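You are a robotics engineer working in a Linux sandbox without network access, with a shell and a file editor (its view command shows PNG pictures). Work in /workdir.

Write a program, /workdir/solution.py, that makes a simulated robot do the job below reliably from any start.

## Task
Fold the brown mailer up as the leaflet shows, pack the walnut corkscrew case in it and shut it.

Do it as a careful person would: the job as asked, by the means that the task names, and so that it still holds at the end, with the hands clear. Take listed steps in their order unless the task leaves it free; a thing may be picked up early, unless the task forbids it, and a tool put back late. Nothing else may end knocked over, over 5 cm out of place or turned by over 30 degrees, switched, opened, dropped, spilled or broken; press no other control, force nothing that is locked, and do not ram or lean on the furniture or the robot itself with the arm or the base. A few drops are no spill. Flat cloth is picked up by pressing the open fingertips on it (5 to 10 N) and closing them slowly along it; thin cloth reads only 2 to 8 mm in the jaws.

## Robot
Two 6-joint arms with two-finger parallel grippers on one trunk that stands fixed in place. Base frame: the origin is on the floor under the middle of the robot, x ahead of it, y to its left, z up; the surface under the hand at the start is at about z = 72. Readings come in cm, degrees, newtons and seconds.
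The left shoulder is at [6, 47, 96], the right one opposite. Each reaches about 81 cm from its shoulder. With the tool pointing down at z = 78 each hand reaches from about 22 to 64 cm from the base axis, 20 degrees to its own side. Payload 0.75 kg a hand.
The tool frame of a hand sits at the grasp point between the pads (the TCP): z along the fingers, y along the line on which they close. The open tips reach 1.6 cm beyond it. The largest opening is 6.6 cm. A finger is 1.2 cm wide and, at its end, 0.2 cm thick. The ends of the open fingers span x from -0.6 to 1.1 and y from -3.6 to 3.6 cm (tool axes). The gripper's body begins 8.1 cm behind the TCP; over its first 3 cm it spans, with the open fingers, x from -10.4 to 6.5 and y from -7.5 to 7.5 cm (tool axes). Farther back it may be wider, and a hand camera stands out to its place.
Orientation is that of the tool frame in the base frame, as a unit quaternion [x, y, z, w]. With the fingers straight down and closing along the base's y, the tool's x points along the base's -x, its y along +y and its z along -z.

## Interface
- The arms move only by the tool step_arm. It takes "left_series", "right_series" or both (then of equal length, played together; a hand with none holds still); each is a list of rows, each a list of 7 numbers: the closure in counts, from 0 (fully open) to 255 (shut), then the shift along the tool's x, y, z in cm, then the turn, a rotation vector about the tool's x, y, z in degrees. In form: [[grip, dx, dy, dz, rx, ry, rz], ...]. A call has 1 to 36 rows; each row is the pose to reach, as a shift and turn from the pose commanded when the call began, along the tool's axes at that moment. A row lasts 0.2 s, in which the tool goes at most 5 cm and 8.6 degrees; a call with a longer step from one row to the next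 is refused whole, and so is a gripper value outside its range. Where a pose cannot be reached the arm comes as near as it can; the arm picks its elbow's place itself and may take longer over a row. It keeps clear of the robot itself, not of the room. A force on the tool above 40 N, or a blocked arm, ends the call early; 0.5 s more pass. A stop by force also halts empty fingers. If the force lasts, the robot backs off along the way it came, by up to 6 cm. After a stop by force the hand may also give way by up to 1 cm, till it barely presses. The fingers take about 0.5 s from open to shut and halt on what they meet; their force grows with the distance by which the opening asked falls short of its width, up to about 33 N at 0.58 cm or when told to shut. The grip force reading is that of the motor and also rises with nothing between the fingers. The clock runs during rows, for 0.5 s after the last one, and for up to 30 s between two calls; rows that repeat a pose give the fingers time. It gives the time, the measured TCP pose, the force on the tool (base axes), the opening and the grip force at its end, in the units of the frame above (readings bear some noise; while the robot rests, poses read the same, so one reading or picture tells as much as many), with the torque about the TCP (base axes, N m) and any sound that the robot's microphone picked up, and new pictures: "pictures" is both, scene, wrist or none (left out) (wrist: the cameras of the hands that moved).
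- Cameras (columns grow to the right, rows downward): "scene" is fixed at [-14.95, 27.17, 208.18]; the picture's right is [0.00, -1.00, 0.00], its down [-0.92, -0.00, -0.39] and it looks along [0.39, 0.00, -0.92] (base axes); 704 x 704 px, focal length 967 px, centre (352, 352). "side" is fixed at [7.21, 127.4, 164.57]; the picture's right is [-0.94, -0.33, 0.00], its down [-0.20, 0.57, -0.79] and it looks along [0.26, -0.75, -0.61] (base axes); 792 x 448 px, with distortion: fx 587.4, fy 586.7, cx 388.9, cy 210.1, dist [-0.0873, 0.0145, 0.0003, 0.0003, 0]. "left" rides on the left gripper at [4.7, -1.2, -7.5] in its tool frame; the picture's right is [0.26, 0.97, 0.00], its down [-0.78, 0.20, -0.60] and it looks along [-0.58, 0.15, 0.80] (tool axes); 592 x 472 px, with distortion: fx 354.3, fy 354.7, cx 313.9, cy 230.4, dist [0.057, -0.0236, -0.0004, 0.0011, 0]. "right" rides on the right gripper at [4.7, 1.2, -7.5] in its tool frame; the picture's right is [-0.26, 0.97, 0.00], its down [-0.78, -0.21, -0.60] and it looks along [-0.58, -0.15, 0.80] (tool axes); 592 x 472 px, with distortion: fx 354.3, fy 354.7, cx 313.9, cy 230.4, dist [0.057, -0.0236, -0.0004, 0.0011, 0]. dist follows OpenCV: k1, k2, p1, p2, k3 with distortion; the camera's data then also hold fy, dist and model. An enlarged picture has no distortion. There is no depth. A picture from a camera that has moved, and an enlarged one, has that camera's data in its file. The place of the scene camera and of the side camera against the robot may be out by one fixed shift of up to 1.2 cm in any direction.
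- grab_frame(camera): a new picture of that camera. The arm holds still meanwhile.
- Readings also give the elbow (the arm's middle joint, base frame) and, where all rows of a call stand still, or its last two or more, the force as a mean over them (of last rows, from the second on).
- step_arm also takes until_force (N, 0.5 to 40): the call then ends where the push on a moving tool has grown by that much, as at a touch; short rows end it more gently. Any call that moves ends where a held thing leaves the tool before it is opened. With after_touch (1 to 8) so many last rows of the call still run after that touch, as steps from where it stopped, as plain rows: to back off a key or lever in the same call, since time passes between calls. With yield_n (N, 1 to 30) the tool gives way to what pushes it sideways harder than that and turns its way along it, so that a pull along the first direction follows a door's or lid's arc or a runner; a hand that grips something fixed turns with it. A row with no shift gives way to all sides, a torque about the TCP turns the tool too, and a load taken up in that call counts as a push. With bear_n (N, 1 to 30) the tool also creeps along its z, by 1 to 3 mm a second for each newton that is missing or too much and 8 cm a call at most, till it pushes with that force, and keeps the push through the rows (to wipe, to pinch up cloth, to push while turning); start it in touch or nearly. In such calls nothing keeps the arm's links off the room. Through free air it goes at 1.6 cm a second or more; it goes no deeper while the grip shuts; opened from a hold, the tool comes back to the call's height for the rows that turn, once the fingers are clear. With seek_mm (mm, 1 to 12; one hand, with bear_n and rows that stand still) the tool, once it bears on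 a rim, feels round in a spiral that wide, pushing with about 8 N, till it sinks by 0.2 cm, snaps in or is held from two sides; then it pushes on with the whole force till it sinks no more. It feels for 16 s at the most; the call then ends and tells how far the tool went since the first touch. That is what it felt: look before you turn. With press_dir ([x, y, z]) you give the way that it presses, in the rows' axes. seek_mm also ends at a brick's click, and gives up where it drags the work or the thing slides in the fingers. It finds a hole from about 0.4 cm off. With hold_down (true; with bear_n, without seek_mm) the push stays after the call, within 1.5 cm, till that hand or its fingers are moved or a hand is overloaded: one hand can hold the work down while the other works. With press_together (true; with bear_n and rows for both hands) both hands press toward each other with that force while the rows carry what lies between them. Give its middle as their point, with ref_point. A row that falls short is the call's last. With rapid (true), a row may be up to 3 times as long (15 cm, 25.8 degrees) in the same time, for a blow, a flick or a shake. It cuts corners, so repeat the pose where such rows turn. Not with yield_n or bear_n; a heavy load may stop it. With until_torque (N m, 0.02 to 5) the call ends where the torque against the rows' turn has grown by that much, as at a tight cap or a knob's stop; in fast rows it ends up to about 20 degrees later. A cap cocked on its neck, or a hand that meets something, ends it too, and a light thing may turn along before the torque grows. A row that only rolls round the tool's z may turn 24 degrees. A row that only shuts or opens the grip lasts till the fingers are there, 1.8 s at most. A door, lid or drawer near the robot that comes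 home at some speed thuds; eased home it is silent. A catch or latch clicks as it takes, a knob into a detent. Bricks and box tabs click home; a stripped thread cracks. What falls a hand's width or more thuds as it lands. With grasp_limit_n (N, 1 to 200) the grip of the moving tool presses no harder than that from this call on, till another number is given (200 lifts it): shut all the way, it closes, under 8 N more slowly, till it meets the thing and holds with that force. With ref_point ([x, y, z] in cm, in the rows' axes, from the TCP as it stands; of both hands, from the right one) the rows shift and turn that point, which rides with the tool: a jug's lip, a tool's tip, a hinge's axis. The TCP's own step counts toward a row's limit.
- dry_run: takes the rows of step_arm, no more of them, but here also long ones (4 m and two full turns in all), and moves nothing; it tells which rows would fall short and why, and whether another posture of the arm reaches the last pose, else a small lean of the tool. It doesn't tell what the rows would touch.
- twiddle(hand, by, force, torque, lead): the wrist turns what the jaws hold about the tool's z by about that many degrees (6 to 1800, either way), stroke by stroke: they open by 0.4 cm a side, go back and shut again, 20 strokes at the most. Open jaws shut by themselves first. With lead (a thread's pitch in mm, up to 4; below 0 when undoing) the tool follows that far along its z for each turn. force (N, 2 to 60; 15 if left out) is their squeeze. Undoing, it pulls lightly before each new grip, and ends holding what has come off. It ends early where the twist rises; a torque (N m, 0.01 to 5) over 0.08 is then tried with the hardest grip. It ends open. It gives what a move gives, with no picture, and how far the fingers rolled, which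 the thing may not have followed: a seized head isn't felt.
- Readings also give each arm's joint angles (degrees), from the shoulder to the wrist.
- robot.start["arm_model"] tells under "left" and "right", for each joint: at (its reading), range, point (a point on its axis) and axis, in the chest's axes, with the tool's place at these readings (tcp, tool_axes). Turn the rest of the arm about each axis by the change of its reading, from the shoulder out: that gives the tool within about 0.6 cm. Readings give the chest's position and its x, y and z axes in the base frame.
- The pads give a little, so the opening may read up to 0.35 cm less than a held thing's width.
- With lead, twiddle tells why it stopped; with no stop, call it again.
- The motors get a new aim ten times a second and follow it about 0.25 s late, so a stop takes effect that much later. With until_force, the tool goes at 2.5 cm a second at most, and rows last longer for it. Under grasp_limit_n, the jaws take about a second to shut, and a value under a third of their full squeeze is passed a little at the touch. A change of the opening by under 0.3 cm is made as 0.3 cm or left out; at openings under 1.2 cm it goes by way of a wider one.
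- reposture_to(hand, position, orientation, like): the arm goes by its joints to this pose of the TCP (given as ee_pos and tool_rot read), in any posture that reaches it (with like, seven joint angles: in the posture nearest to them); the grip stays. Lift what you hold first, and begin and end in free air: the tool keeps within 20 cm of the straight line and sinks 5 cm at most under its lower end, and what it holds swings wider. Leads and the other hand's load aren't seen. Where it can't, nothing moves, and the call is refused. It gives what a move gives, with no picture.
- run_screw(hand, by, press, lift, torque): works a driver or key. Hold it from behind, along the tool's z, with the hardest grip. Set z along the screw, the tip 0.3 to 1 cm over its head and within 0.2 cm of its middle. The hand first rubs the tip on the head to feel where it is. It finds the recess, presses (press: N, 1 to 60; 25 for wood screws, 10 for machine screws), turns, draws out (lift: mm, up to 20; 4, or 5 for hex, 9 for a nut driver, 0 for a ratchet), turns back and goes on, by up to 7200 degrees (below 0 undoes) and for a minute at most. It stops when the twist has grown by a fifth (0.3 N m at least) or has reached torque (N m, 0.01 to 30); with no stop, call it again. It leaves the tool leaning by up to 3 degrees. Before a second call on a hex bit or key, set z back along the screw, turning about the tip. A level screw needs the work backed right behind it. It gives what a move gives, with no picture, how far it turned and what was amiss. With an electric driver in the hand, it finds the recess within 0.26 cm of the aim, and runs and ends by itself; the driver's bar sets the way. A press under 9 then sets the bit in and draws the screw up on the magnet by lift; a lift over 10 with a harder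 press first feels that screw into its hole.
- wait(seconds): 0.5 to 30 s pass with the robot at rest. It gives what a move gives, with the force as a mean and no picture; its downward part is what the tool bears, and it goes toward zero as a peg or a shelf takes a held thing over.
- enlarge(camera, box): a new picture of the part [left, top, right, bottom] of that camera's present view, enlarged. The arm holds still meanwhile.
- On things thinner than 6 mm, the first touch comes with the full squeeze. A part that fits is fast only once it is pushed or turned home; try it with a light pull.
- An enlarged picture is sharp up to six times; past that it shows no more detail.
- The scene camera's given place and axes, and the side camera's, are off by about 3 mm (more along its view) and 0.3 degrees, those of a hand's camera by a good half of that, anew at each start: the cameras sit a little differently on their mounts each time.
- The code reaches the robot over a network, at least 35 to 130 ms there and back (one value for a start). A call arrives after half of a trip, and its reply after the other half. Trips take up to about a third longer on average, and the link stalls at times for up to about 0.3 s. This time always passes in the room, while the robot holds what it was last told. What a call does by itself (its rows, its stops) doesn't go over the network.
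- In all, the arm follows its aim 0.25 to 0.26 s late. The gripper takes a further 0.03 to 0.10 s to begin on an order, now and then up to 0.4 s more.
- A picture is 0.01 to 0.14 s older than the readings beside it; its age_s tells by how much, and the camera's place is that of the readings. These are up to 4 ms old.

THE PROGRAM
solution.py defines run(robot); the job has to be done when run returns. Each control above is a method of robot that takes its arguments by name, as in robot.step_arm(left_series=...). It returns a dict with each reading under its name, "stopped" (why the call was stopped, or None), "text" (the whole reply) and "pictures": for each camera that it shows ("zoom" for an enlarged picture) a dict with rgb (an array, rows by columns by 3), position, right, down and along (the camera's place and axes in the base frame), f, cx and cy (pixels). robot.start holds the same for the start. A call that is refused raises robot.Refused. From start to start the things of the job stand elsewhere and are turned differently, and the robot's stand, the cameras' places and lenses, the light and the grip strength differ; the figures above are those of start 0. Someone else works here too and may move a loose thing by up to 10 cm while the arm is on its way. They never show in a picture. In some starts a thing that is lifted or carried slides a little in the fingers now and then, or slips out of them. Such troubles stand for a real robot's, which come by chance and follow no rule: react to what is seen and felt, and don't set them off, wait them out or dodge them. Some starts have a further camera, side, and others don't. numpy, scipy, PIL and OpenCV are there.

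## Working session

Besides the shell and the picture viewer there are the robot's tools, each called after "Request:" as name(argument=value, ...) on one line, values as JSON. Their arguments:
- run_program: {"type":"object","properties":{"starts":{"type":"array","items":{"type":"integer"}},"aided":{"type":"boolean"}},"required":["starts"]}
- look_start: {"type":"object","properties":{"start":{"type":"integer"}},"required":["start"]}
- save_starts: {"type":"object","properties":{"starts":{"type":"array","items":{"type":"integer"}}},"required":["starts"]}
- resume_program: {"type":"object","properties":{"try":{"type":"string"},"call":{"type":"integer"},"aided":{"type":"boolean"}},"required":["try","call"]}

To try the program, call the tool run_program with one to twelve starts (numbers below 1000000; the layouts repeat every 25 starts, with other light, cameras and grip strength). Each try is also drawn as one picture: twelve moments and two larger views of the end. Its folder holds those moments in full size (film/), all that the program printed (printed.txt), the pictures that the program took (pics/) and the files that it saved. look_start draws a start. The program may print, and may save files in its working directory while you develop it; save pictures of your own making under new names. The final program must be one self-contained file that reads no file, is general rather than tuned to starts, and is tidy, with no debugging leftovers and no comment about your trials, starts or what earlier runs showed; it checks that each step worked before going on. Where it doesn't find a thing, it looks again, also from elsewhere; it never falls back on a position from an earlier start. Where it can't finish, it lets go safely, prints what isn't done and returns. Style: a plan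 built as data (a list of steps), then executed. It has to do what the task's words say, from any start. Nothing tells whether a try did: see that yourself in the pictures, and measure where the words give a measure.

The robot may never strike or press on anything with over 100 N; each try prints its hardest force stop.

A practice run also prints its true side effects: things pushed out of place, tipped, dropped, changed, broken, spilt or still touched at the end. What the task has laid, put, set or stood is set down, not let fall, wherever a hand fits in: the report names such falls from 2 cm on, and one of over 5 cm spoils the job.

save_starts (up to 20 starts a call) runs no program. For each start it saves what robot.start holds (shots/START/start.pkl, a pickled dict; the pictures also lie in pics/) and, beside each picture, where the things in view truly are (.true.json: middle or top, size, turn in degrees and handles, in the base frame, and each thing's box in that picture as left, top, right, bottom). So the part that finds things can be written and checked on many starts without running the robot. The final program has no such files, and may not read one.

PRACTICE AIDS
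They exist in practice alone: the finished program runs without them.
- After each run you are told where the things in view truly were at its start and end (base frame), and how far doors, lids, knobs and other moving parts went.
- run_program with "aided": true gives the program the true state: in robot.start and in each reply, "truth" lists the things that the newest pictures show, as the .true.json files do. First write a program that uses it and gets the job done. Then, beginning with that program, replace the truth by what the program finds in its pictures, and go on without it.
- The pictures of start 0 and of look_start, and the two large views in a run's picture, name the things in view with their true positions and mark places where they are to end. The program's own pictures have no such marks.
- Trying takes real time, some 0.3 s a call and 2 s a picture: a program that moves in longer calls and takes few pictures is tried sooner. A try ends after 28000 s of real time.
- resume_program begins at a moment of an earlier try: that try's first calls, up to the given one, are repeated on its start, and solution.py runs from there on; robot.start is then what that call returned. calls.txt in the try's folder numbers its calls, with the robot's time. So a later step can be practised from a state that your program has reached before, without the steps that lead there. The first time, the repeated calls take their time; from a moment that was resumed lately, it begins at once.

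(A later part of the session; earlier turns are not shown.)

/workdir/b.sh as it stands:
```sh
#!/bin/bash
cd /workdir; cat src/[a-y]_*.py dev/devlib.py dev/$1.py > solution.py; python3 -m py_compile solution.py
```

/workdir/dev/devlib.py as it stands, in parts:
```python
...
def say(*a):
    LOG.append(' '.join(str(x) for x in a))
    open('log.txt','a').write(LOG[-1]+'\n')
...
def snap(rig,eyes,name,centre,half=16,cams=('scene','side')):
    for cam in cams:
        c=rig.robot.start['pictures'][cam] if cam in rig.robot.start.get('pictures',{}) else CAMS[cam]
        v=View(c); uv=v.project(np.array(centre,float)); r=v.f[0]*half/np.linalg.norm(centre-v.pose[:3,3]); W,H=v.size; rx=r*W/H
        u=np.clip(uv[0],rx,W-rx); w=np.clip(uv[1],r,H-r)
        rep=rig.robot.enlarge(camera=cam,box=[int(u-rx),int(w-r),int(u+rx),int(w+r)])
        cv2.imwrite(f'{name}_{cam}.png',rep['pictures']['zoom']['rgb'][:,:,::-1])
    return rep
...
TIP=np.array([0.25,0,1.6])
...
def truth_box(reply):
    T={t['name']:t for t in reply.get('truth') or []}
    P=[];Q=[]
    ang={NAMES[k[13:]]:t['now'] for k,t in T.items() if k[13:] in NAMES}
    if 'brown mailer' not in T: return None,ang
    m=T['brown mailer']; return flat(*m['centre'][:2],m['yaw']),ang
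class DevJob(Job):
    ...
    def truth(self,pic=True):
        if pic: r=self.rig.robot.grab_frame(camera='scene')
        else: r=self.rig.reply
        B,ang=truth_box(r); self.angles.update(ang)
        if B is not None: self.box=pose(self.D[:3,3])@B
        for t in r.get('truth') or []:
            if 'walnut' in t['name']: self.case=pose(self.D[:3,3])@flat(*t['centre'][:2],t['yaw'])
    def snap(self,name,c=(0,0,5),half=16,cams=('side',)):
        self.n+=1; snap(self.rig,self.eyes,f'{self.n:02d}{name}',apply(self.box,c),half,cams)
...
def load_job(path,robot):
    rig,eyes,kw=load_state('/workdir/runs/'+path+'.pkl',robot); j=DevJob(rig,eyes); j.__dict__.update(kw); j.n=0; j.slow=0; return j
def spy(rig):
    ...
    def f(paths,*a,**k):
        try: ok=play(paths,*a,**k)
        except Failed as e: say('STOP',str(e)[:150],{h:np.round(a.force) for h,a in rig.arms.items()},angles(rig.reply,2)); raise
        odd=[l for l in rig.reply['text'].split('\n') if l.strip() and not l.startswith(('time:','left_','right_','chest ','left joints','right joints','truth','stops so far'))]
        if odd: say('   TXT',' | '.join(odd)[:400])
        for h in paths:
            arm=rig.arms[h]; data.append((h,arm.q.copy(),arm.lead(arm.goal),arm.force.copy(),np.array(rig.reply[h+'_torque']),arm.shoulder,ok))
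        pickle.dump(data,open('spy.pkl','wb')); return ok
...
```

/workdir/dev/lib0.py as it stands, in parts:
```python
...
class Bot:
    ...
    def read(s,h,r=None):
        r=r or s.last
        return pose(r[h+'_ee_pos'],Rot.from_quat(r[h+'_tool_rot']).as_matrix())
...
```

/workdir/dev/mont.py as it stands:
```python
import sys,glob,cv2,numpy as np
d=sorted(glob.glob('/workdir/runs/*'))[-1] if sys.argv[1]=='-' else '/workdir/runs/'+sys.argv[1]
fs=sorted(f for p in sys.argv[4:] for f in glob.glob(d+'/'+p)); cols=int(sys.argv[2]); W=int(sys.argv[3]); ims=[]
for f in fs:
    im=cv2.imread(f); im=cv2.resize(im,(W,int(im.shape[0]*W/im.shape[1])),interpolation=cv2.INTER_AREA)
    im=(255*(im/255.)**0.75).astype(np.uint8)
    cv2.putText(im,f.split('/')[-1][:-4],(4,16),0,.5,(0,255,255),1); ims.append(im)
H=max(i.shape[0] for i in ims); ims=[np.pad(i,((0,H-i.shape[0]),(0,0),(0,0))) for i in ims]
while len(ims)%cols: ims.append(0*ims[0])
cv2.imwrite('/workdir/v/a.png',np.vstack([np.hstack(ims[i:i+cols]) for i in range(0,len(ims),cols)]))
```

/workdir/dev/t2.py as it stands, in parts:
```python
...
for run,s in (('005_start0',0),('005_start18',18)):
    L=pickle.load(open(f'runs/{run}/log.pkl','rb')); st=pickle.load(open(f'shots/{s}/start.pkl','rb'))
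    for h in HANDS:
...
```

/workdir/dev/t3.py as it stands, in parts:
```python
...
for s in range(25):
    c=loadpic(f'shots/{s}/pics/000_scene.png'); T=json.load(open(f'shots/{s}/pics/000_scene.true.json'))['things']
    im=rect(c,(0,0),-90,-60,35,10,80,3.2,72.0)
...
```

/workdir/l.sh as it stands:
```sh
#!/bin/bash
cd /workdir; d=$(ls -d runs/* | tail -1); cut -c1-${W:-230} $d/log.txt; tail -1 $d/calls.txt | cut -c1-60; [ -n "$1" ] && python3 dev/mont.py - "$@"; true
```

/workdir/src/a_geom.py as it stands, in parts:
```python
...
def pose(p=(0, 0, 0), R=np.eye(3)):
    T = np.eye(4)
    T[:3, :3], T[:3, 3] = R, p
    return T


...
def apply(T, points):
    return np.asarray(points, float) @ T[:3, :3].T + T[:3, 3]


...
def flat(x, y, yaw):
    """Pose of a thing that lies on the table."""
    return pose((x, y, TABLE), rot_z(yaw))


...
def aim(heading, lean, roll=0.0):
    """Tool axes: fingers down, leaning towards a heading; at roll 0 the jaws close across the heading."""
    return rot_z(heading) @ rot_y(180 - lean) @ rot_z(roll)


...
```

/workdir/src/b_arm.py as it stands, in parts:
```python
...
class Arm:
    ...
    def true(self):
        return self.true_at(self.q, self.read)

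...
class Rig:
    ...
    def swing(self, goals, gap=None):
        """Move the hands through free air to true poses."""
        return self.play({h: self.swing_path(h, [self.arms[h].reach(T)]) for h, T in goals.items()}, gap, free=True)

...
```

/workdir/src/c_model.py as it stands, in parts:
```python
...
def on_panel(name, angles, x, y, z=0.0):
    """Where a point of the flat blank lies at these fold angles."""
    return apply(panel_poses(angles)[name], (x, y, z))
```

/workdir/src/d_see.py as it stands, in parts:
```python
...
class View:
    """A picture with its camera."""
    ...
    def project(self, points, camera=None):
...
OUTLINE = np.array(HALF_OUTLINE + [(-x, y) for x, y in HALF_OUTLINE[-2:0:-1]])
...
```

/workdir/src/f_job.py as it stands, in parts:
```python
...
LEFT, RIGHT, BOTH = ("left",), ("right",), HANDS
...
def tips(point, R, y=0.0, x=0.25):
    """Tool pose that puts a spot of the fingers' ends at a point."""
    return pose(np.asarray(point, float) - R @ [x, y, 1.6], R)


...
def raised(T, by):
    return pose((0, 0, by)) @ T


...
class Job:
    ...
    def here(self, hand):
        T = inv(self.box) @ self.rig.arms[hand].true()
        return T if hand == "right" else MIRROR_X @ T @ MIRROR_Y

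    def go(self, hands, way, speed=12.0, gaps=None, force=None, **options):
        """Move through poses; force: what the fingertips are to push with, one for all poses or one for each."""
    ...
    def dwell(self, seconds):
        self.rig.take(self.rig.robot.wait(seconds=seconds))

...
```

```bash
cd /workdir && cat > dev/e31.py <<'E'
def fine(j,tag):
    r=j.rig.robot.grab_frame(camera='scene'); B,a=truth_box(r)
    say(tag,{k:a.get(k) for k in('front','back','lid','tuck','left wing','right wing','right outer','right top','right inner')},np.round(j.rig.arms['right'].force),j.rig.clicks, apply(j.here('right'),TIP))
def run(robot):
    j=load_job('058_start2/s13',robot); rig=j.rig; spy(rig); j.truth(); fine(j,'start')
    for y,X in ((19.2,0),(19.2,4)):
        def at(lid): return tips(on_panel('lid',{'back':90,'lid':lid},X,y),aim(180,15))
        j.swing(RIGHT,raised(at(70),4),0)
        j.go(RIGHT,at(72),6,free=True)
        j.go(RIGHT,[at(80),at(90)],3,force=(0,0,-4)); fine(j,'4N')
        for F in (10,18,26):
            j.go(RIGHT,[at(90)]*2,3,force=(0,0,-F)); fine(j,f'{F}N')
        j.snap('pressed',c=(0,-5,5),half=6,cams=('scene','side'))
        j.dwell(15); fine(j,'dwelt')
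        j.go(RIGHT,[at(90),at(88),at(86),at(84),at(80),at(70),at(60)],1.5); fine(j,'off')
E
./b.sh e31
```

```text
(no output)
```

Request:
resume_program(try="058_start2", call=284, aided=true)

```text
start 2: the program ran to its end; ended at 702 s after 35 calls; force stops 0; side effects: none; picture: runs/059_start2/film.png
truly, at the start (base frame, cm): brown mailer middle [29.2, 1.5, 72.1], turned -78.0 degrees; walnut corkscrew case middle [58.2, -10.7, 73.4], turned 57.0 degrees; brown mailer inside top [29.6, 1.6, 72.3], turned -78.0 degrees; brown mailer right inner wall middle [32.7, -14.8, 72.1], turned to 0.0 degrees (shut 90.0, open 0.0); brown mailer right wall top middle [32.1, -12.2, 72.1], turned to 0.0 degrees (shut 90.0, open 0.0); brown mailer left lid wing middle [42.0, 13.9, 72.1], turned to 0.0 degrees (shut 90.0, open 0.0); brown mailer left back ear middle [34.2, 13.5, 72.1], turned to 0.0 degrees (shut 90.0, open 0.0); brown mailer right outer wall middle [31.6, -9.5, 72.1], turned to -0.0 degrees (shut 90.0, open 0.0); brown mailer right back ear middle [38.7, -7.4, 72.1], turned to 0.0 degrees (shut 90.0, open 0.0); brown mailer lid middle [43.8, 4.6, 72.1], turned to -0.0 degrees (shut 90.0, open 0.0); brown mailer back wall middle [36.6, 3.1, 72.1], turned to -0.0 degrees (shut 90.0, open 0.0); brown mailer tuck flap middle [50.7, 6.1, 72.1], turned to 0.0 degrees (shut 90.0, open 0.0); brown mailer left outer wall middle [26.9, 12.5, 72.1], turned to -0.0 degrees (shut 90.0, open 0.0); brown mailer right front ear middle [24.2, -10.5, 72.1], turned to -0.0 degrees (shut 90.0, open 0.0); brown mailer right lid wing middle [45.9, -4.5, 72.1], turned to 0.0 degrees (shut 90.0, open 0.0); brown mailer left wall top middle [26.3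, 15.2, 72.1], turned to -0.0 degrees (shut 90.0, open 0.0)
truly, at the end (base frame, cm): brown mailer middle [37.7, 2.4, 72.1], turned -87.0 degrees; walnut corkscrew case middle [38.1, 1.9, 73.7], turned 93.0 degrees; brown mailer inside top [38.1, 2.4, 72.3], turned -87.0 degrees; brown mailer lid middle [37.7, 2.4, 76.8], turned to 90.7 degrees (shut 90.0, open 0.0); brown mailer right wall top middle [38.1, -6.1, 77.0], turned to 79.8 degrees (shut 90.0, open 0.0); brown mailer right lid wing middle [38.1, -5.0, 75.1], turned to 98.1 degrees (shut 90.0, open 0.0); brown mailer tuck flap middle [32.8, 2.2, 74.5], turned to 88.8 degrees (shut 90.0, open 0.0); brown mailer front wall middle [32.5, 2.2, 74.5], turned to 89.1 degrees (shut 90.0, open 0.0); brown mailer right inner wall middle [38.1, -5.7, 74.7], turned to 99.2 degrees (shut 90.0, open 0.0); brown mailer right front ear middle [35.1, -6.2, 74.4], turned to 89.4 degrees (shut 90.0, open 0.0); brown mailer right outer wall middle [38.1, -6.4, 74.6], turned to 89.5 degrees (shut 90.0, open 0.0); brown mailer back wall middle [42.8, 2.7, 74.6], turned to 91.4 degrees (shut 90.0, open 0.0); brown mailer left wall top middle [37.3, 10.9, 77.0], turned to 79.7 degrees (shut 90.0, open 0.0); brown mailer left lid wing middle [37.3, 9.9, 75.1], turned to 96.6 degrees (shut 90.0, open 0.0); brown mailer left inner wall middle [37.3, 10.6, 74.7], turned to 99.3 degrees (shut 90.0, open 0.0); brown mailer left front ear middle [34.3, 10.8, 74.4], turned to 89.4 degrees (shut 90.0, open 0.0)
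truly, parts that move: brown mailer right inner wall turns from 90 (shut) to 0 (open) degrees: 0 at the start, 0 to 99.3 on the way, 99.2 at the end; brown mailer right wall top turns from 90 (shut) to 0 (open) degrees: 0 at the start, 0 to 79.8 on the way, 79.8 at the end; brown mailer left lid wing turns from 90 (shut) to 0 (open) degrees: 0 at the start, 0 to 96.7 on the way, 96.6 at the end; brown mailer left back ear turns from 90 (shut) to 0 (open) degrees: 0 at the start, 0 to 89.5 on the way, 89.4 at the end; brown mailer right outer wall turns from 90 (shut) to 0 (open) degrees: -0 at the start, -0 to 89.5 on the way, 89.5 at the end; brown mailer right back ear turns from 90 (shut) to 0 (open) degrees: 0 at the start, 0 to 0 on the way, 0 at the end; brown mailer lid turns from 90 (shut) to 0 (open) degrees: -0 at the start, -0 to 91.5 on the way, 90.7 at the end; brown mailer back wall turns from 90 (shut) to 0 (open) degrees: -0 at the start, -0 to 91.6 on the way, 91.4 at the end
```

```bash
cd /workdir && ./l.sh 2 600 '0*.png'
```

```text
start {'front': None, 'back': None, 'lid': 71.5, 'tuck': 101.2, 'left wing': 96.7, 'right wing': 98.2, 'right outer': 89.5, 'right top': 79.8, 'right inner': None} [5. 4. 1.] 0 [ 35.11 -11.52  30.32]
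4N {'front': 89.6, 'back': 91.0, 'lid': 91.5, 'tuck': 87.9, 'left wing': 96.7, 'right wing': 98.2, 'right outer': 89.5, 'right top': 79.8, 'right inner': 99.2} [3. 3. 7.] 0 [ 0.26 -3.91  4.84]
10N {'front': 89.3, 'back': 91.2, 'lid': 91.5, 'tuck': 88.0, 'left wing': 96.7, 'right wing': 98.2, 'right outer': 89.5, 'right top': 79.8, 'right inner': 99.2} [ 0.  2. 10.] 0 [ 0.32 -3.98  4.74]
18N {'front': 89.3, 'back': 91.2, 'lid': 91.5, 'tuck': 88.0, 'left wing': 96.7, 'right wing': 98.2, 'right outer': 89.5, 'right top': 79.8, 'right inner': 99.2} [ 5.  9. 16.] 0 [ 0.35 -4.02  4.72]
26N {'front': 89.1, 'back': 91.4, 'lid': 91.3, 'tuck': 88.2, 'left wing': 96.7, 'right wing': 98.2, 'right outer': 89.5, 'right top': 79.8, 'right inner': 99.2} [ 8. 12. 23.] 0 [ 0.41 -4.07  4.7 ]
dwelt {'front': 89.0, 'back': 91.5, 'lid': 91.3, 'tuck': 88.2, 'left wing': 96.6, 'right wing': 98.2, 'right outer': 89.5, 'right top': 79.8, 'right inner': 99.2} [ 4.  8. 26.] 0 [ 0.53 -4.14  4.71]
off {'front': 89.1, 'back': 91.4, 'lid': 90.7, 'tuck': 88.8, 'left wing': 96.6, 'right wing': 98.2, 'right outer': None, 'right top': 79.8, 'right inner': 99.2} [ 0.  0. -8.] 0 [ 0.02 -2.86  9.67]
4N {'front': 89.2, 'back': 91.3, 'lid': 91.3, 'tuck': 88.1, 'left wing': 96.6, 'right wing': 98.2, 'right outer': 89.5, 'right top': 79.8, 'right inner': 99.2} [3. 3. 8.] 0 [ 4.39 -4.08  4.78]
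10N {'front': 89.2, 'back': 91.3, 'lid': 91.4, 'tuck': 88.1, 'left wing': 96.6, 'right wing': 98.2, 'right outer': 89.5, 'right top': 79.8, 'right inner': 99.2} [ 2.  3. 11.] 0 [ 4.41 -4.09  4.77]
18N {'front': 89.2, 'back': 91.4, 'lid': 91.3, 'tuck': 88.1, 'left wing': 96.6, 'right wing': 98.2, 'right outer': 89.5, 'right top': 79.8, 'right inner': 99.2} [ 4.  6. 19.] 0 [ 4.45 -4.13  4.73]
26N {'front': 89.1, 'back': 91.4, 'lid': 91.3, 'tuck': 88.2, 'left wing': 96.6, 'right wing': 98.2, 'right outer': 89.5, 'right top': 79.8, 'right inner': 99.2} [ 8. 13. 24.] 0 [ 4.46 -4.14  4.71]
dwelt {'front': 89.0, 'back': 91.5, 'lid': 91.2, 'tuck': 88.2, 'left wing': 96.6, 'right wing': 98.1, 'right outer': 89.5, 'right top': 79.8, 'right inner': 99.2} [ 4.  6. 28.] 0 [ 4.59 -4.21  4.69]
off {'front': 89.1, 'back': 91.4, 'lid': 90.7, 'tuck': 88.8, 'left wing': 96.6, 'right wing': 98.1, 'right outer': 89.5, 'right top': 79.8, 'right inner': 99.2} [-1.  0. -7.] 0 [ 4.05 -2.94  9.58]
319 701.9 s grab_frame
```

```bash
cd /workdir && cat > /tmp/lay.py <<'E'
import json,pickle,glob,numpy as np,cv2
exec(''.join(open(f).read() for f in sorted(glob.glob('src/[a-d]_*.py'))))
names=set(); tiles=[]
for s in range(25):
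    T=json.load(open(f'shots/{s}/pics/000_scene.true.json')); T=T if isinstance(T,list) else T['things']
    st=pickle.load(open(f'shots/{s}/start.pkl','rb')); v=View(st['pictures']['scene'])
    d={t['name']:t for t in T}; names|=set(n for n in d if 'mailer' not in n)
    print(s,[(n[:6],t['centre'][:2],t.get('yaw')) for n,t in d.items() if 'mailer ' not in n],v.pose[:3,3].round(),v.size,v.f[0].round())
    sc=3
    y,x=np.meshgrid(np.arange(55,-45,-1/sc),np.arange(85,5,-1/sc))
    uv=v.project(np.stack([x,y,np.full_like(x,72.)],-1)).astype(np.float32)
    im=cv2.remap(v.rgb,uv[...,0],uv[...,1],cv2.INTER_LINEAR)
    P=apply(flat(34.5,4.5,-88),np.c_[OUTLINE,np.zeros(len(OUTLINE))])
    cv2.polylines(im,[np.int32(np.c_[(55-P[:,1])*sc,(85-P[:,0])*sc])],True,(255,255,255),1)
    cv2.putText(im,str(s),(4,16),0,.6,(255,255,0),2); tiles.append(im)
print(names)
cv2.imwrite('v/a.png',np.vstack([np.hstack(tiles[5*i:5*i+5]) for i in range(5)])[:,:,::-1])
E
python3 /tmp/lay.py
```

```text
0 [('brown ', [32.6, 7.8], -92.0), ('walnut', [53.3, -6.8], 40.0)] [-15.  27. 208.] [704 704] 967.0
1 [('brown ', [35.9, 11.2], -110.0), ('walnut', [45.2, -14.8], 155.0)] [ 58.  27. 179.] [704 704] 691.0
2 [('brown ', [29.2, 1.5], -78.0), ('walnut', [58.2, -10.7], 57.0)] [  8.  12. 177.] [704 704] 642.0
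3 [('brown ', [37.5, 12.0], -67.0), ('walnut', [50.6, -14.5], -172.0)] [  3.   1. 207.] [704 704] 967.0
4 [('brown ', [29.2, 2.7], -59.0), ('walnut', [46.6, -16.3], 52.0)] [ -5.   3. 175.] [704 704] 701.0
5 [('brown ', [26.6, 11.9], -83.0), ('walnut', [42.8, -10.9], 38.0)] [ 42.   9. 180.] [704 704] 599.0
6 [('brown ', [36.1, 21.1], -90.0), ('walnut', [56.8, -0.1], -151.0)] [ 19.  10. 174.] [704 704] 778.0
7 [('brown ', [32.7, 9.1], -78.0), ('walnut', [43.7, -10.1], -134.0)] [  2.   7. 177.] [704 704] 765.0
8 [('brown ', [38.2, 11.8], -90.0), ('walnut', [39.7, -17.5], -24.0)] [-13.  21. 204.] [704 704] 875.0
9 [('brown ', [37.6, 7.9], 12.0), ('walnut', [44.0, -13.7], -29.0)] [ 15.  28. 178.] [704 704] 588.0
10 [('brown ', [28.2, -6.7], -71.0), ('walnut', [61.0, -13.0], -160.0)] [-13.  10. 202.] [704 704] 871.0
11 [('brown ', [36.6, 15.6], -62.0), ('walnut', [55.6, -7.8], -121.0)] [  5.  32. 175.] [704 704] 680.0
12 [('brown ', [28.3, 13.0], -50.0), ('walnut', [43.9, -9.5], 173.0)] [ 12.   9. 175.] [704 704] 764.0
13 [('brown ', [34.7, 7.7], -81.0), ('walnut', [55.5, -11.3], 104.0)] [ 12.  37. 177.] [704 704] 640.0
14 [('brown ', [26.0, 4.4], -92.0), ('walnut', [53.1, -17.3], 91.0)] [ 11.  -7. 180.] [704 704] 673.0
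15 [('brown ', [37.2, 21.7], -87.0), ('walnut', [52.7, 0.7], -71.0)] [-19.  -5. 227.] [704 704] 668.0
16 [('brown ', [34.7, 10.4], -79.0), ('walnut', [50.5, -5.2], 175.0)] [-15.  29. 204.] [704 704] 908.0
17 [('brown ', [40.1, 27.0], -83.0), ('walnut', [50.1, 1.7], 177.0), ('groove', [55.0, 69.0], -90.0), ('oval b', [38.7, 71.6], -90.0)] [ 49.  -2. 204.] [704 704] 915.0
18 [('brown ', [34.6, 10.1], -90.0), ('walnut', [54.7, -15.9], -177.0)] [  8.  18. 177.] [704 704] 667.0
19 [('brown ', [33.7, 14.2], -107.0), ('walnut', [58.9, -11.6], 161.0)] [ 19.  16. 179.] [704 704] 520.0
20 [('brown ', [32.7, 11.6], -111.0), ('walnut', [49.4, -10.0], -103.0)] [ -5.   6. 211.] [704 704] 967.0
21 [('brown ', [30.7, 8.2], -58.0), ('walnut', [46.4, -10.3], -119.0)] [  3. -19. 204.] [704 704] 967.0
22 [('brown ', [30.2, 14.0], -95.0), ('walnut', [43.4, -14.2], 23.0)] [ 32.  -9. 174.] [704 704] 686.0
23 [('brown ', [36.8, 9.0], -62.0), ('walnut', [59.2, -11.9], 135.0), ('groove', [48.0, 54.0], -90.0)] [ 52. -14. 201.] [704 704] 841.0
24 [('brown ', [31.6, 12.9], -105.0), ('walnut', [58.9, -4.7], 19.0), ('groove', [50.0, 59.0], -90.0)] [ 14. -16. 200.] [704 704] 518.0
{'oval beech biscuit', 'walnut corkscrew case', 'grooved oak batten'}
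```

View /workdir/v/a.png

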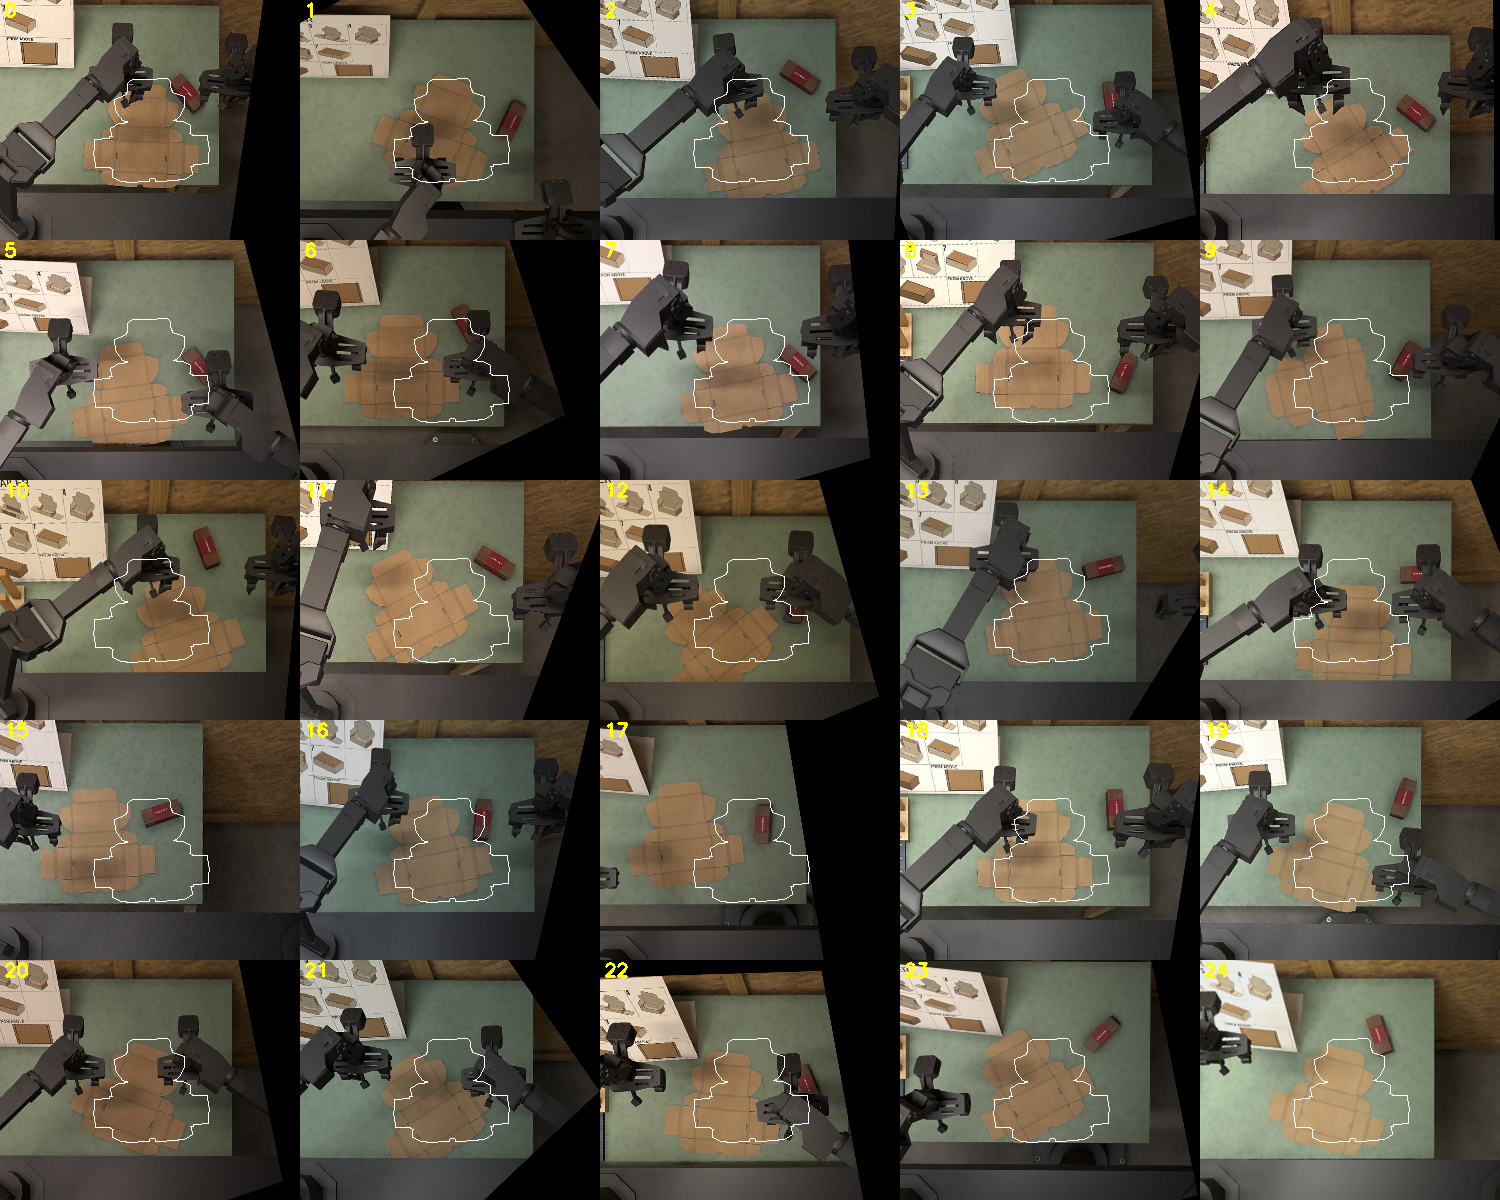

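```bash
cd /workdir && tail -n 30 dev/e21.py dev/e22.py dev/e23.py dev/e25.py dev/fake.py | cut -c1-260; grep -n "loosen" dev/e*.py | cut -c1-200
```

```text
==> dev/e21.py <==


ASIDE=pose((24,-1,16),aim(180,25,0))
def run(robot):
    j=load_job('037_start2/s3',robot); rig=j.rig; spy(rig); j.truth(); j.angles['front']=88
    j.park(RIGHT)
    j.lift_lid('left'); j.let_go()
    for hand in ('left','right'):
        j.swing((hand,),ASIDE); j.truth()
        j.hold(other(hand), tips((3.4, 1.5, CARD), aim(90, 12, 180), x=-0.3),4)
        j.fold_ear(hand,'front')
        j.let_go()
    j.swing(LEFT,ASIDE); j.truth()
    j.raise_back('left'); j.let_go()
    for hand in ('left','right'):
        j.swing((hand,),ASIDE); j.truth()
        j.hold(other(hand), tips((2.9, -0.8, CARD), aim(90, 12, 180), x=-0.3),4)
        j.fold_ear(hand,'back')
        j.let_go()
    j.swing(LEFT,pose((22,-6,12),aim(180,5,90)),3); j.swing(RIGHT,pose((12,-4,14),aim(160,25,180)),0); j.truth()
    j.save('s6')
    j.hold('right', tips((2.5,-1.2,CARD),aim(160,25,180),x=-0.3),0)
    j.slow=4; j.hide=('rfe','rbe')
    j.lift_side('left'); j.truth(); j.snap('side',half=14); j.save('s7')

==> dev/e22.py <==
ASIDE=pose((24,-1,16),aim(180,25,0))
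def run(robot):
    j=load_job('037_start2/s3',robot); rig=j.rig; spy(rig); j.truth(); j.angles['front']=88
    j.park(RIGHT)
    j.lift_lid('left'); j.let_go()
    j.swing(LEFT,ASIDE); j.truth(); j.save('s3b')
    j.raise_back('left'); j.let_go()
    j.swing(LEFT,ASIDE); j.truth(); j.save('s4')
    for hand in ('left','right'):
        j.swing((hand,),ASIDE); j.truth()
        j.grip_front(other(hand))
        j.fold_ear(hand,'back')
        j.fold_ear(hand,'front')
        if hand=='left': j.release_front()
    j.save('s5')
    j.lift_side('right'); j.save('s6')

==> dev/e23.py <==
ASIDE=pose((24,-1,16),aim(180,25,0))
def run(robot):
    j=load_job('048_start2/s4',robot); rig=j.rig; spy(rig); j.truth()
    for hand in ('left','right'):
        j.swing((hand,),ASIDE); j.truth()
        j.grip_front(other(hand))
        if hand=='left': j.slide(flat(37.5,3.5,-90)); j.note('slid',('right',)); j.truth()
        j.fold_ear(hand,'back')
        j.fold_ear(hand,'front')
        if hand=='left': j.release_front()
    j.nudge_back('right')
    j.save('s5'); j.hide=('lfe','lbe','lid')
    j.lift_side('right'); j.truth(); j.save('s6')
    j.roll_side('right'); j.snap('end',half=12); j.save('s7')

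==> dev/e25.py <==
ASIDE=pose((24,-1,16),aim(180,25,0))
def run(robot):
    j=load_job('050_start2/s6',robot); rig=j.rig; spy(rig); j.truth()
    j.hide=('lfe','lbe','lid','rfe','rbe')
    j.roll_side('right')
    j.release_front(); j.swing(('left',),ASIDE); j.truth()
    j.grip_front('right'); j.save('s7')
    j.lift_side('left'); j.truth(); j.save('s8')
    j.roll_side('left'); j.snap('end',half=12,cams=('scene','side')); j.save('s9')

==> dev/fake.py <==
    PP=panel_poses(folds); M=inv(j.box)@T; tb=cKDTree(apply(M,BODY)); tf=cKDTree(apply(M,fingers(gap,start)))
    for n,g in GRID.items():
        P=apply(PP[n],g)
        if P[:,2].max()<.6: continue
        least(kb,tb.query(P)[0].min(),n)
        if n!=skip: least(kf,tf.query(P)[0].min(),n)
INS=[]; J=[]; LAST=[None,{}]; FOLDS={}; KEEP=[]
_on=S.on_panel; _tips=S.tips; _stroke=S.Job.stroke; _init=S.Job.__init__
def on_panel_(n,a,*r,**k): LAST[:]=n,dict(a); return _on(n,a,*r,**k)
def tips_(*a,**k): T=_tips(*a,**k); FOLDS[id(T)]=tuple(LAST); KEEP.append(T); return T
def mir(n,h): return n if h=='right' or n is None else n.replace('right','@').replace('left','right').replace('@','left')
def stroke(j,hand,way,*a,**k):
    j.slow=0
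    for T,gap,_ in way:
        if id(T) not in FOLDS: continue
        n,f=FOLDS[id(T)]; folds={**j.angles,**{mir(k,hand):v for k,v in f.items()}}; A=j.world(hand,T)
        card(j,A,gap,folds,'card','fing',mir(n,hand),0)
        if j.holder:
            g=j.rig.arms[j.holder[0]].gap; card(j,j.holder[1],g,folds,'Hcard','Hcard',None,1.2)
            least('HH',cKDTree(apply(A,np.vstack([BODY,fingers(gap)]))).query(apply(j.holder[1],np.vstack([BODY,fingers(g)])))[0].min())
    INS.append(1); _stroke(j,hand,way,*a,**k); INS.clear()
def init(j,*a): _init(j,*a); J[:]=[j]
S.on_panel=on_panel_; S.tips=tips_; S.Job.stroke=stroke; S.Job.__init__=init
S.Rig.play=play; S.Rig.take=lambda s,r:r
def note(self,tag,hands=('right',),*a,**k):
    if W==W0: return
    print(f'{tag:7s}',*[h[0]+str(np.round(self.rig.arms[h].goal).astype(int)).replace('  ',' ') for h in hands],*[f"{k}={v:.1f}"+(f"({WHO[k]})" if WHO.get(k) and v<2.5 else '') for k,v in W.items() if v!=W0[k] and (v<6 or k=='q5' and v<25) != (k=='dq') and (k!
S.DevJob.note=note; S.DevJob.snap=S.DevJob.save=S.DevJob.truth=lambda *a,**k:None; S.spy=lambda r:None; S.say=lambda *a:None; S.wsnap=lambda *a,**k:None
try: S.run(Fake())
except Failed as e: print('FAILED',e); import traceback; traceback.print_exc(limit=-4)
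dev/e17.py:6:    j.loosen('left',(4.5,5.15),90,4.8,35,low=0); j.truth(); j.angles['back']=15
dev/e17.py:13:        j.loosen(h,(13.64,-1.7),0,5.33,38,-90); j.truth()
```

```bash
cd /workdir && head -n 32 dev/fake.py | cut -c1-260; cat dev/e16.py dev/e18.py dev/e19.py dev/e20.py | cut -c1-200; grep -l "raise_front" runs/*/solution.py | tail -30 | xargs grep -n "j.raise_front\|j.loosen" | cut -c1-220 | tail -8
```

```text
"""offline kinematic run of solution.py from a saved state; hh/low/plat: commanded poses; HH/card/fing: intended poses"""
import sys,pickle,numpy as np,os
sys.path.insert(0,'/workdir'); os.chdir('/tmp')
import solution as S
from solution import *
from scipy.spatial import cKDTree
def cloud():
    P=[]
    def box(x0,x1,y0,y1,z0,z1,d=0.8):
        g=np.stack(np.meshgrid(*[np.linspace(a,b,max(2,int((b-a)/d)+1)) for a,b in((x0,x1),(y0,y1),(z0,z1))]),-1).reshape(-1,3); P.append(g)
    box(-3,3.5,-7.5,7.5,-11,-8.1); box(-4,4,-4,4,-20,-11,1.6); box(-11.5,-3,-2.8,2.8,-14,-8.5,1.2); box(3,6.5,-3,3,-10,-6.5)
    return np.vstack(P)
BODY=cloud()
def fingers(gap,start=0):
    return np.array([(.25+sx*min(.55+.26*d,2.5),sy*(gap/2+t*min(.2+.36*d,2.8)),1.6-d) for d in np.arange(start,9.7,.4) for sx in(-1,0,1) for sy in(-1,1) for t in(0,1)])
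GRID={}
for n,(_,_,_,o) in PANELS.items():
    o=np.array(o,np.float32); g=np.stack(np.meshgrid(np.arange(o[:,0].min(),o[:,0].max(),.4),np.arange(o[:,1].min(),o[:,1].max(),.4)),-1).reshape(-1,2)
    g=[p for p in g if cv2.pointPolygonTest(o,tuple(map(float,p)),False)>=0]+[a+(b-a)*s for a,b in zip(o,np.roll(o,-1,0)) for s in np.linspace(0,1,25)]
    GRID[n]=np.c_[np.array(g),np.full(len(g),.15)]
class Fake:
    start={}; Refused=Exception
    def __getattr__(s,n): return lambda **k: dict(time=0,text='',stopped=None,pictures={},truth=[])
W0=dict(hh=99,low=99,plat=99,q5=99,dq=0,HH=99,card=99,fing=99,Hcard=99); W=dict(W0); WHO={}
def least(k,v,who=None):
    if v<W[k]: W[k]=v; WHO[k]=who
def play(rig,paths,gaps=None,free=False,**o):
    n=max(len(p) for p in paths.values()); gaps=gaps if isinstance(gaps,dict) else dict.fromkeys(paths,gaps)
    for i in range(n):
        for h,p in paths.items():
            a=rig.arms[h]; q=p[min(i,len(p)-1)]; W['dq']=max(W['dq'],np.abs(q-a.goal).max()); a.goal=a.q=q; a.read=a.forward(q)
            if gaps.get(h) is not None: a.gap=a.opening=float(np.clip(np.broadcast_to(gaps[h],n)[i],0,6.6))


def run(robot):
    j=load_job('031_start2/s6',robot); rig=j.rig; spy(rig); j.truth()
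    hand='left'
    j.swing((hand,),pose((20,-2,18),aim(180,10,-90)),OPEN)
    j.hold(other(hand), tips((2.5, -1.8, CARD), aim(180, 25, 180), x=-0.3),2)
    def station(a, load=1.0):
        folds = {"right outer": a, "right top": 0.6 * min(a, 14) * load, "right inner": 0.5 * min(a, 14) * load}
        point = on_panel("right inner", folds, 18.97, -2) - (0, 0, np.interp(a, [25, 70], [0, 2]))
        return tips(point, aim(180, 5.5, -90), OPEN / 2), OPEN, load * np.interp(a, [30, 70], [5, 1.5]) * np.array([-1, 0, 0])
    T,gap,push=station(0)
    def pic(n): j.aimed=T; j.note(n,LEFT); r=wsnap(rig,hand,n,[.25,-3.3,1.6],40); say(angles(r,.3))
    j.catch(hand,station(0),9); pic('a')
    for k,a in enumerate((1,2,4,8,12)):
        T=station(a)[0]; j.stroke(hand,[station(a)],3); pic(f'b{k}')


def run(robot):
    j=load_job('037_start2/s3',robot); rig=j.rig; spy(rig); j.truth(); j.angles['front']=88
    rng=np.random.default_rng(1); j.hide=('F','lfe','rfe')
    j.park(RIGHT)
    def trial(hand,kind,F):
        E=pose(rng.uniform(-1,1,3)*[.25,.25,.15])
        def station(a,load=1):
            if kind=='lid':
                edge = on_panel("lid", {"back": a, "lid": 0.8 * a}, 9.6, 18.63)
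                return E@tips(edge, aim(-110, 5.5, 90), -OPEN / 2), OPEN, load*F*np.array([-0.45, -0.89, 0])
            point = on_panel("right inner", side_folds(a*.7, 1.5*a), 18.97, -2)
            return E@tips(point, aim(180, 5.5, -90), OPEN / 2), OPEN, load*F*np.array([-1., 0, 0])
        j.catch(hand,station(0),4)
        j.stroke(hand,[station(a) for a in (1.5,2.5,4,6,8,10)],2.5)
        j.note(f'{hand[0]} {kind} F{F} {np.round(E[:3,3],2)}',(hand,))
        j.stroke(hand,[station(10,-.5)],5); j.lift_off((hand,),2); j.truth(False)
        if kind=='lid':
            pass
    for hand in ('left','right'):
        j.swing((hand,),pose((14,14,12),aim(-110,0,90)),OPEN)
        j.hold(other(hand), tips((2.5, 0.3, CARD), aim(90, 14, 180), x=-0.3))
        for F in (6,6,4,4,2.5)*(hand=="left"): trial(hand,"lid",F)
        j.swing((hand,),pose((20,8,14),aim(180,0,90)),OPEN); j.swing((hand,),pose((22,0,14),aim(180,0,-90)),OPEN)
        for F in (7,5,3.5): trial(hand,'side',F)
        j.park((hand,)); j.let_go(); j.truth()


def run(robot):
    j=load_job('037_start2/s3',robot); rig=j.rig; spy(rig); j.truth(); j.angles['front']=88
    j.park(RIGHT)
    j.hide=("lfe","rfe")
    j.lift_lid('left')
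    j.let_go(); j.truth()
    j.raise_back('left')
    j.let_go(); j.park(BOTH); j.truth(); j.note('end'); j.snap('end'); j.save('s5')


def run(robot):
    j=load_job('037_start2/s3',robot); rig=j.rig; spy(rig); j.truth(); j.angles['front']=88
    rng=np.random.default_rng(2); j.hide=('F','lfe','rfe','lw')
    j.park(RIGHT); hand='left'
    def hgt(r):
        a=truth_box(r)[1]; return round(on_panel('lid',a,9.6,18.63)[2]+1.9*sin(radians(a.get('left wing',0))),2)
    def trial(F,lean,pics):
        E=pose(rng.uniform(-1,1,3)*[.25,.25,.1])
        def station(a,load=1):
            edge = on_panel("lid", {"back": a, "lid": 0.8 * a}, 9.6, 18.63)
            return E@tips(edge, aim(-110, lean, 90), -OPEN / 2), OPEN, load*F*np.array([-0.45, -0.89, 0])
        def rep(tag):
            t=apply(inv(j.box)@rig.arms[hand].true(),(.25,3.3,1.6)); j.note(f'F{F} lean{lean} {tag} tip-edge {t[2]-hgt(rig.reply):.2f}',(hand,))
            if pics: j.n+=1; wsnap(rig,hand,f'{j.n:02d}',(.25,3.3,1.6),40)
        j.catch(hand,station(0),4); rep('c')
        j.stroke(hand,[station(a) for a in (1.5,2.5,4,6)],2.5); rep('6')
        j.stroke(hand,[station(a) for a in (8,10,12,14.5)],2.5); rep('14')
        j.dwell(3); rep('w')
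        j.stroke(hand,[station(14.5,-.5)],5); j.lift_off((hand,),2); j.truth(False)
    j.swing((hand,),pose((14,14,12),aim(-110,0,90)),OPEN)
    j.hold(other(hand), tips((2.5, 0.3, CARD), aim(90, 14, 180), x=-0.3))
    for F,lean,pics in ((6,5.5,1),(6,5.5,0),(6,12,1),(6,2,0),(7.5,5.5,0),(4.5,5.5,0)): trial(F,lean,pics)
    j.park((hand,)); j.let_go(); j.truth()
runs/030_start2/solution.py:910:    j.raise_front('left'); j.swing(LEFT,pose((12,14,12),aim(-110,0,90))); j.let_go(); j.truth(); j.save('s3')
runs/037_start2/solution.py:972:    j.raise_front('left'); j.swing(LEFT,pose((12,14,12),aim(-110,0,90))); j.let_go(); j.truth(); j.save('s3')
runs/038_start2/solution.py:965:    j.loosen('left',(4.5,5.15),90,4.8,35,low=0); j.truth(); j.angles['back']=15
runs/038_start2/solution.py:972:        j.loosen(h,(13.64,-1.7),0,5.33,38,-90); j.truth()
```

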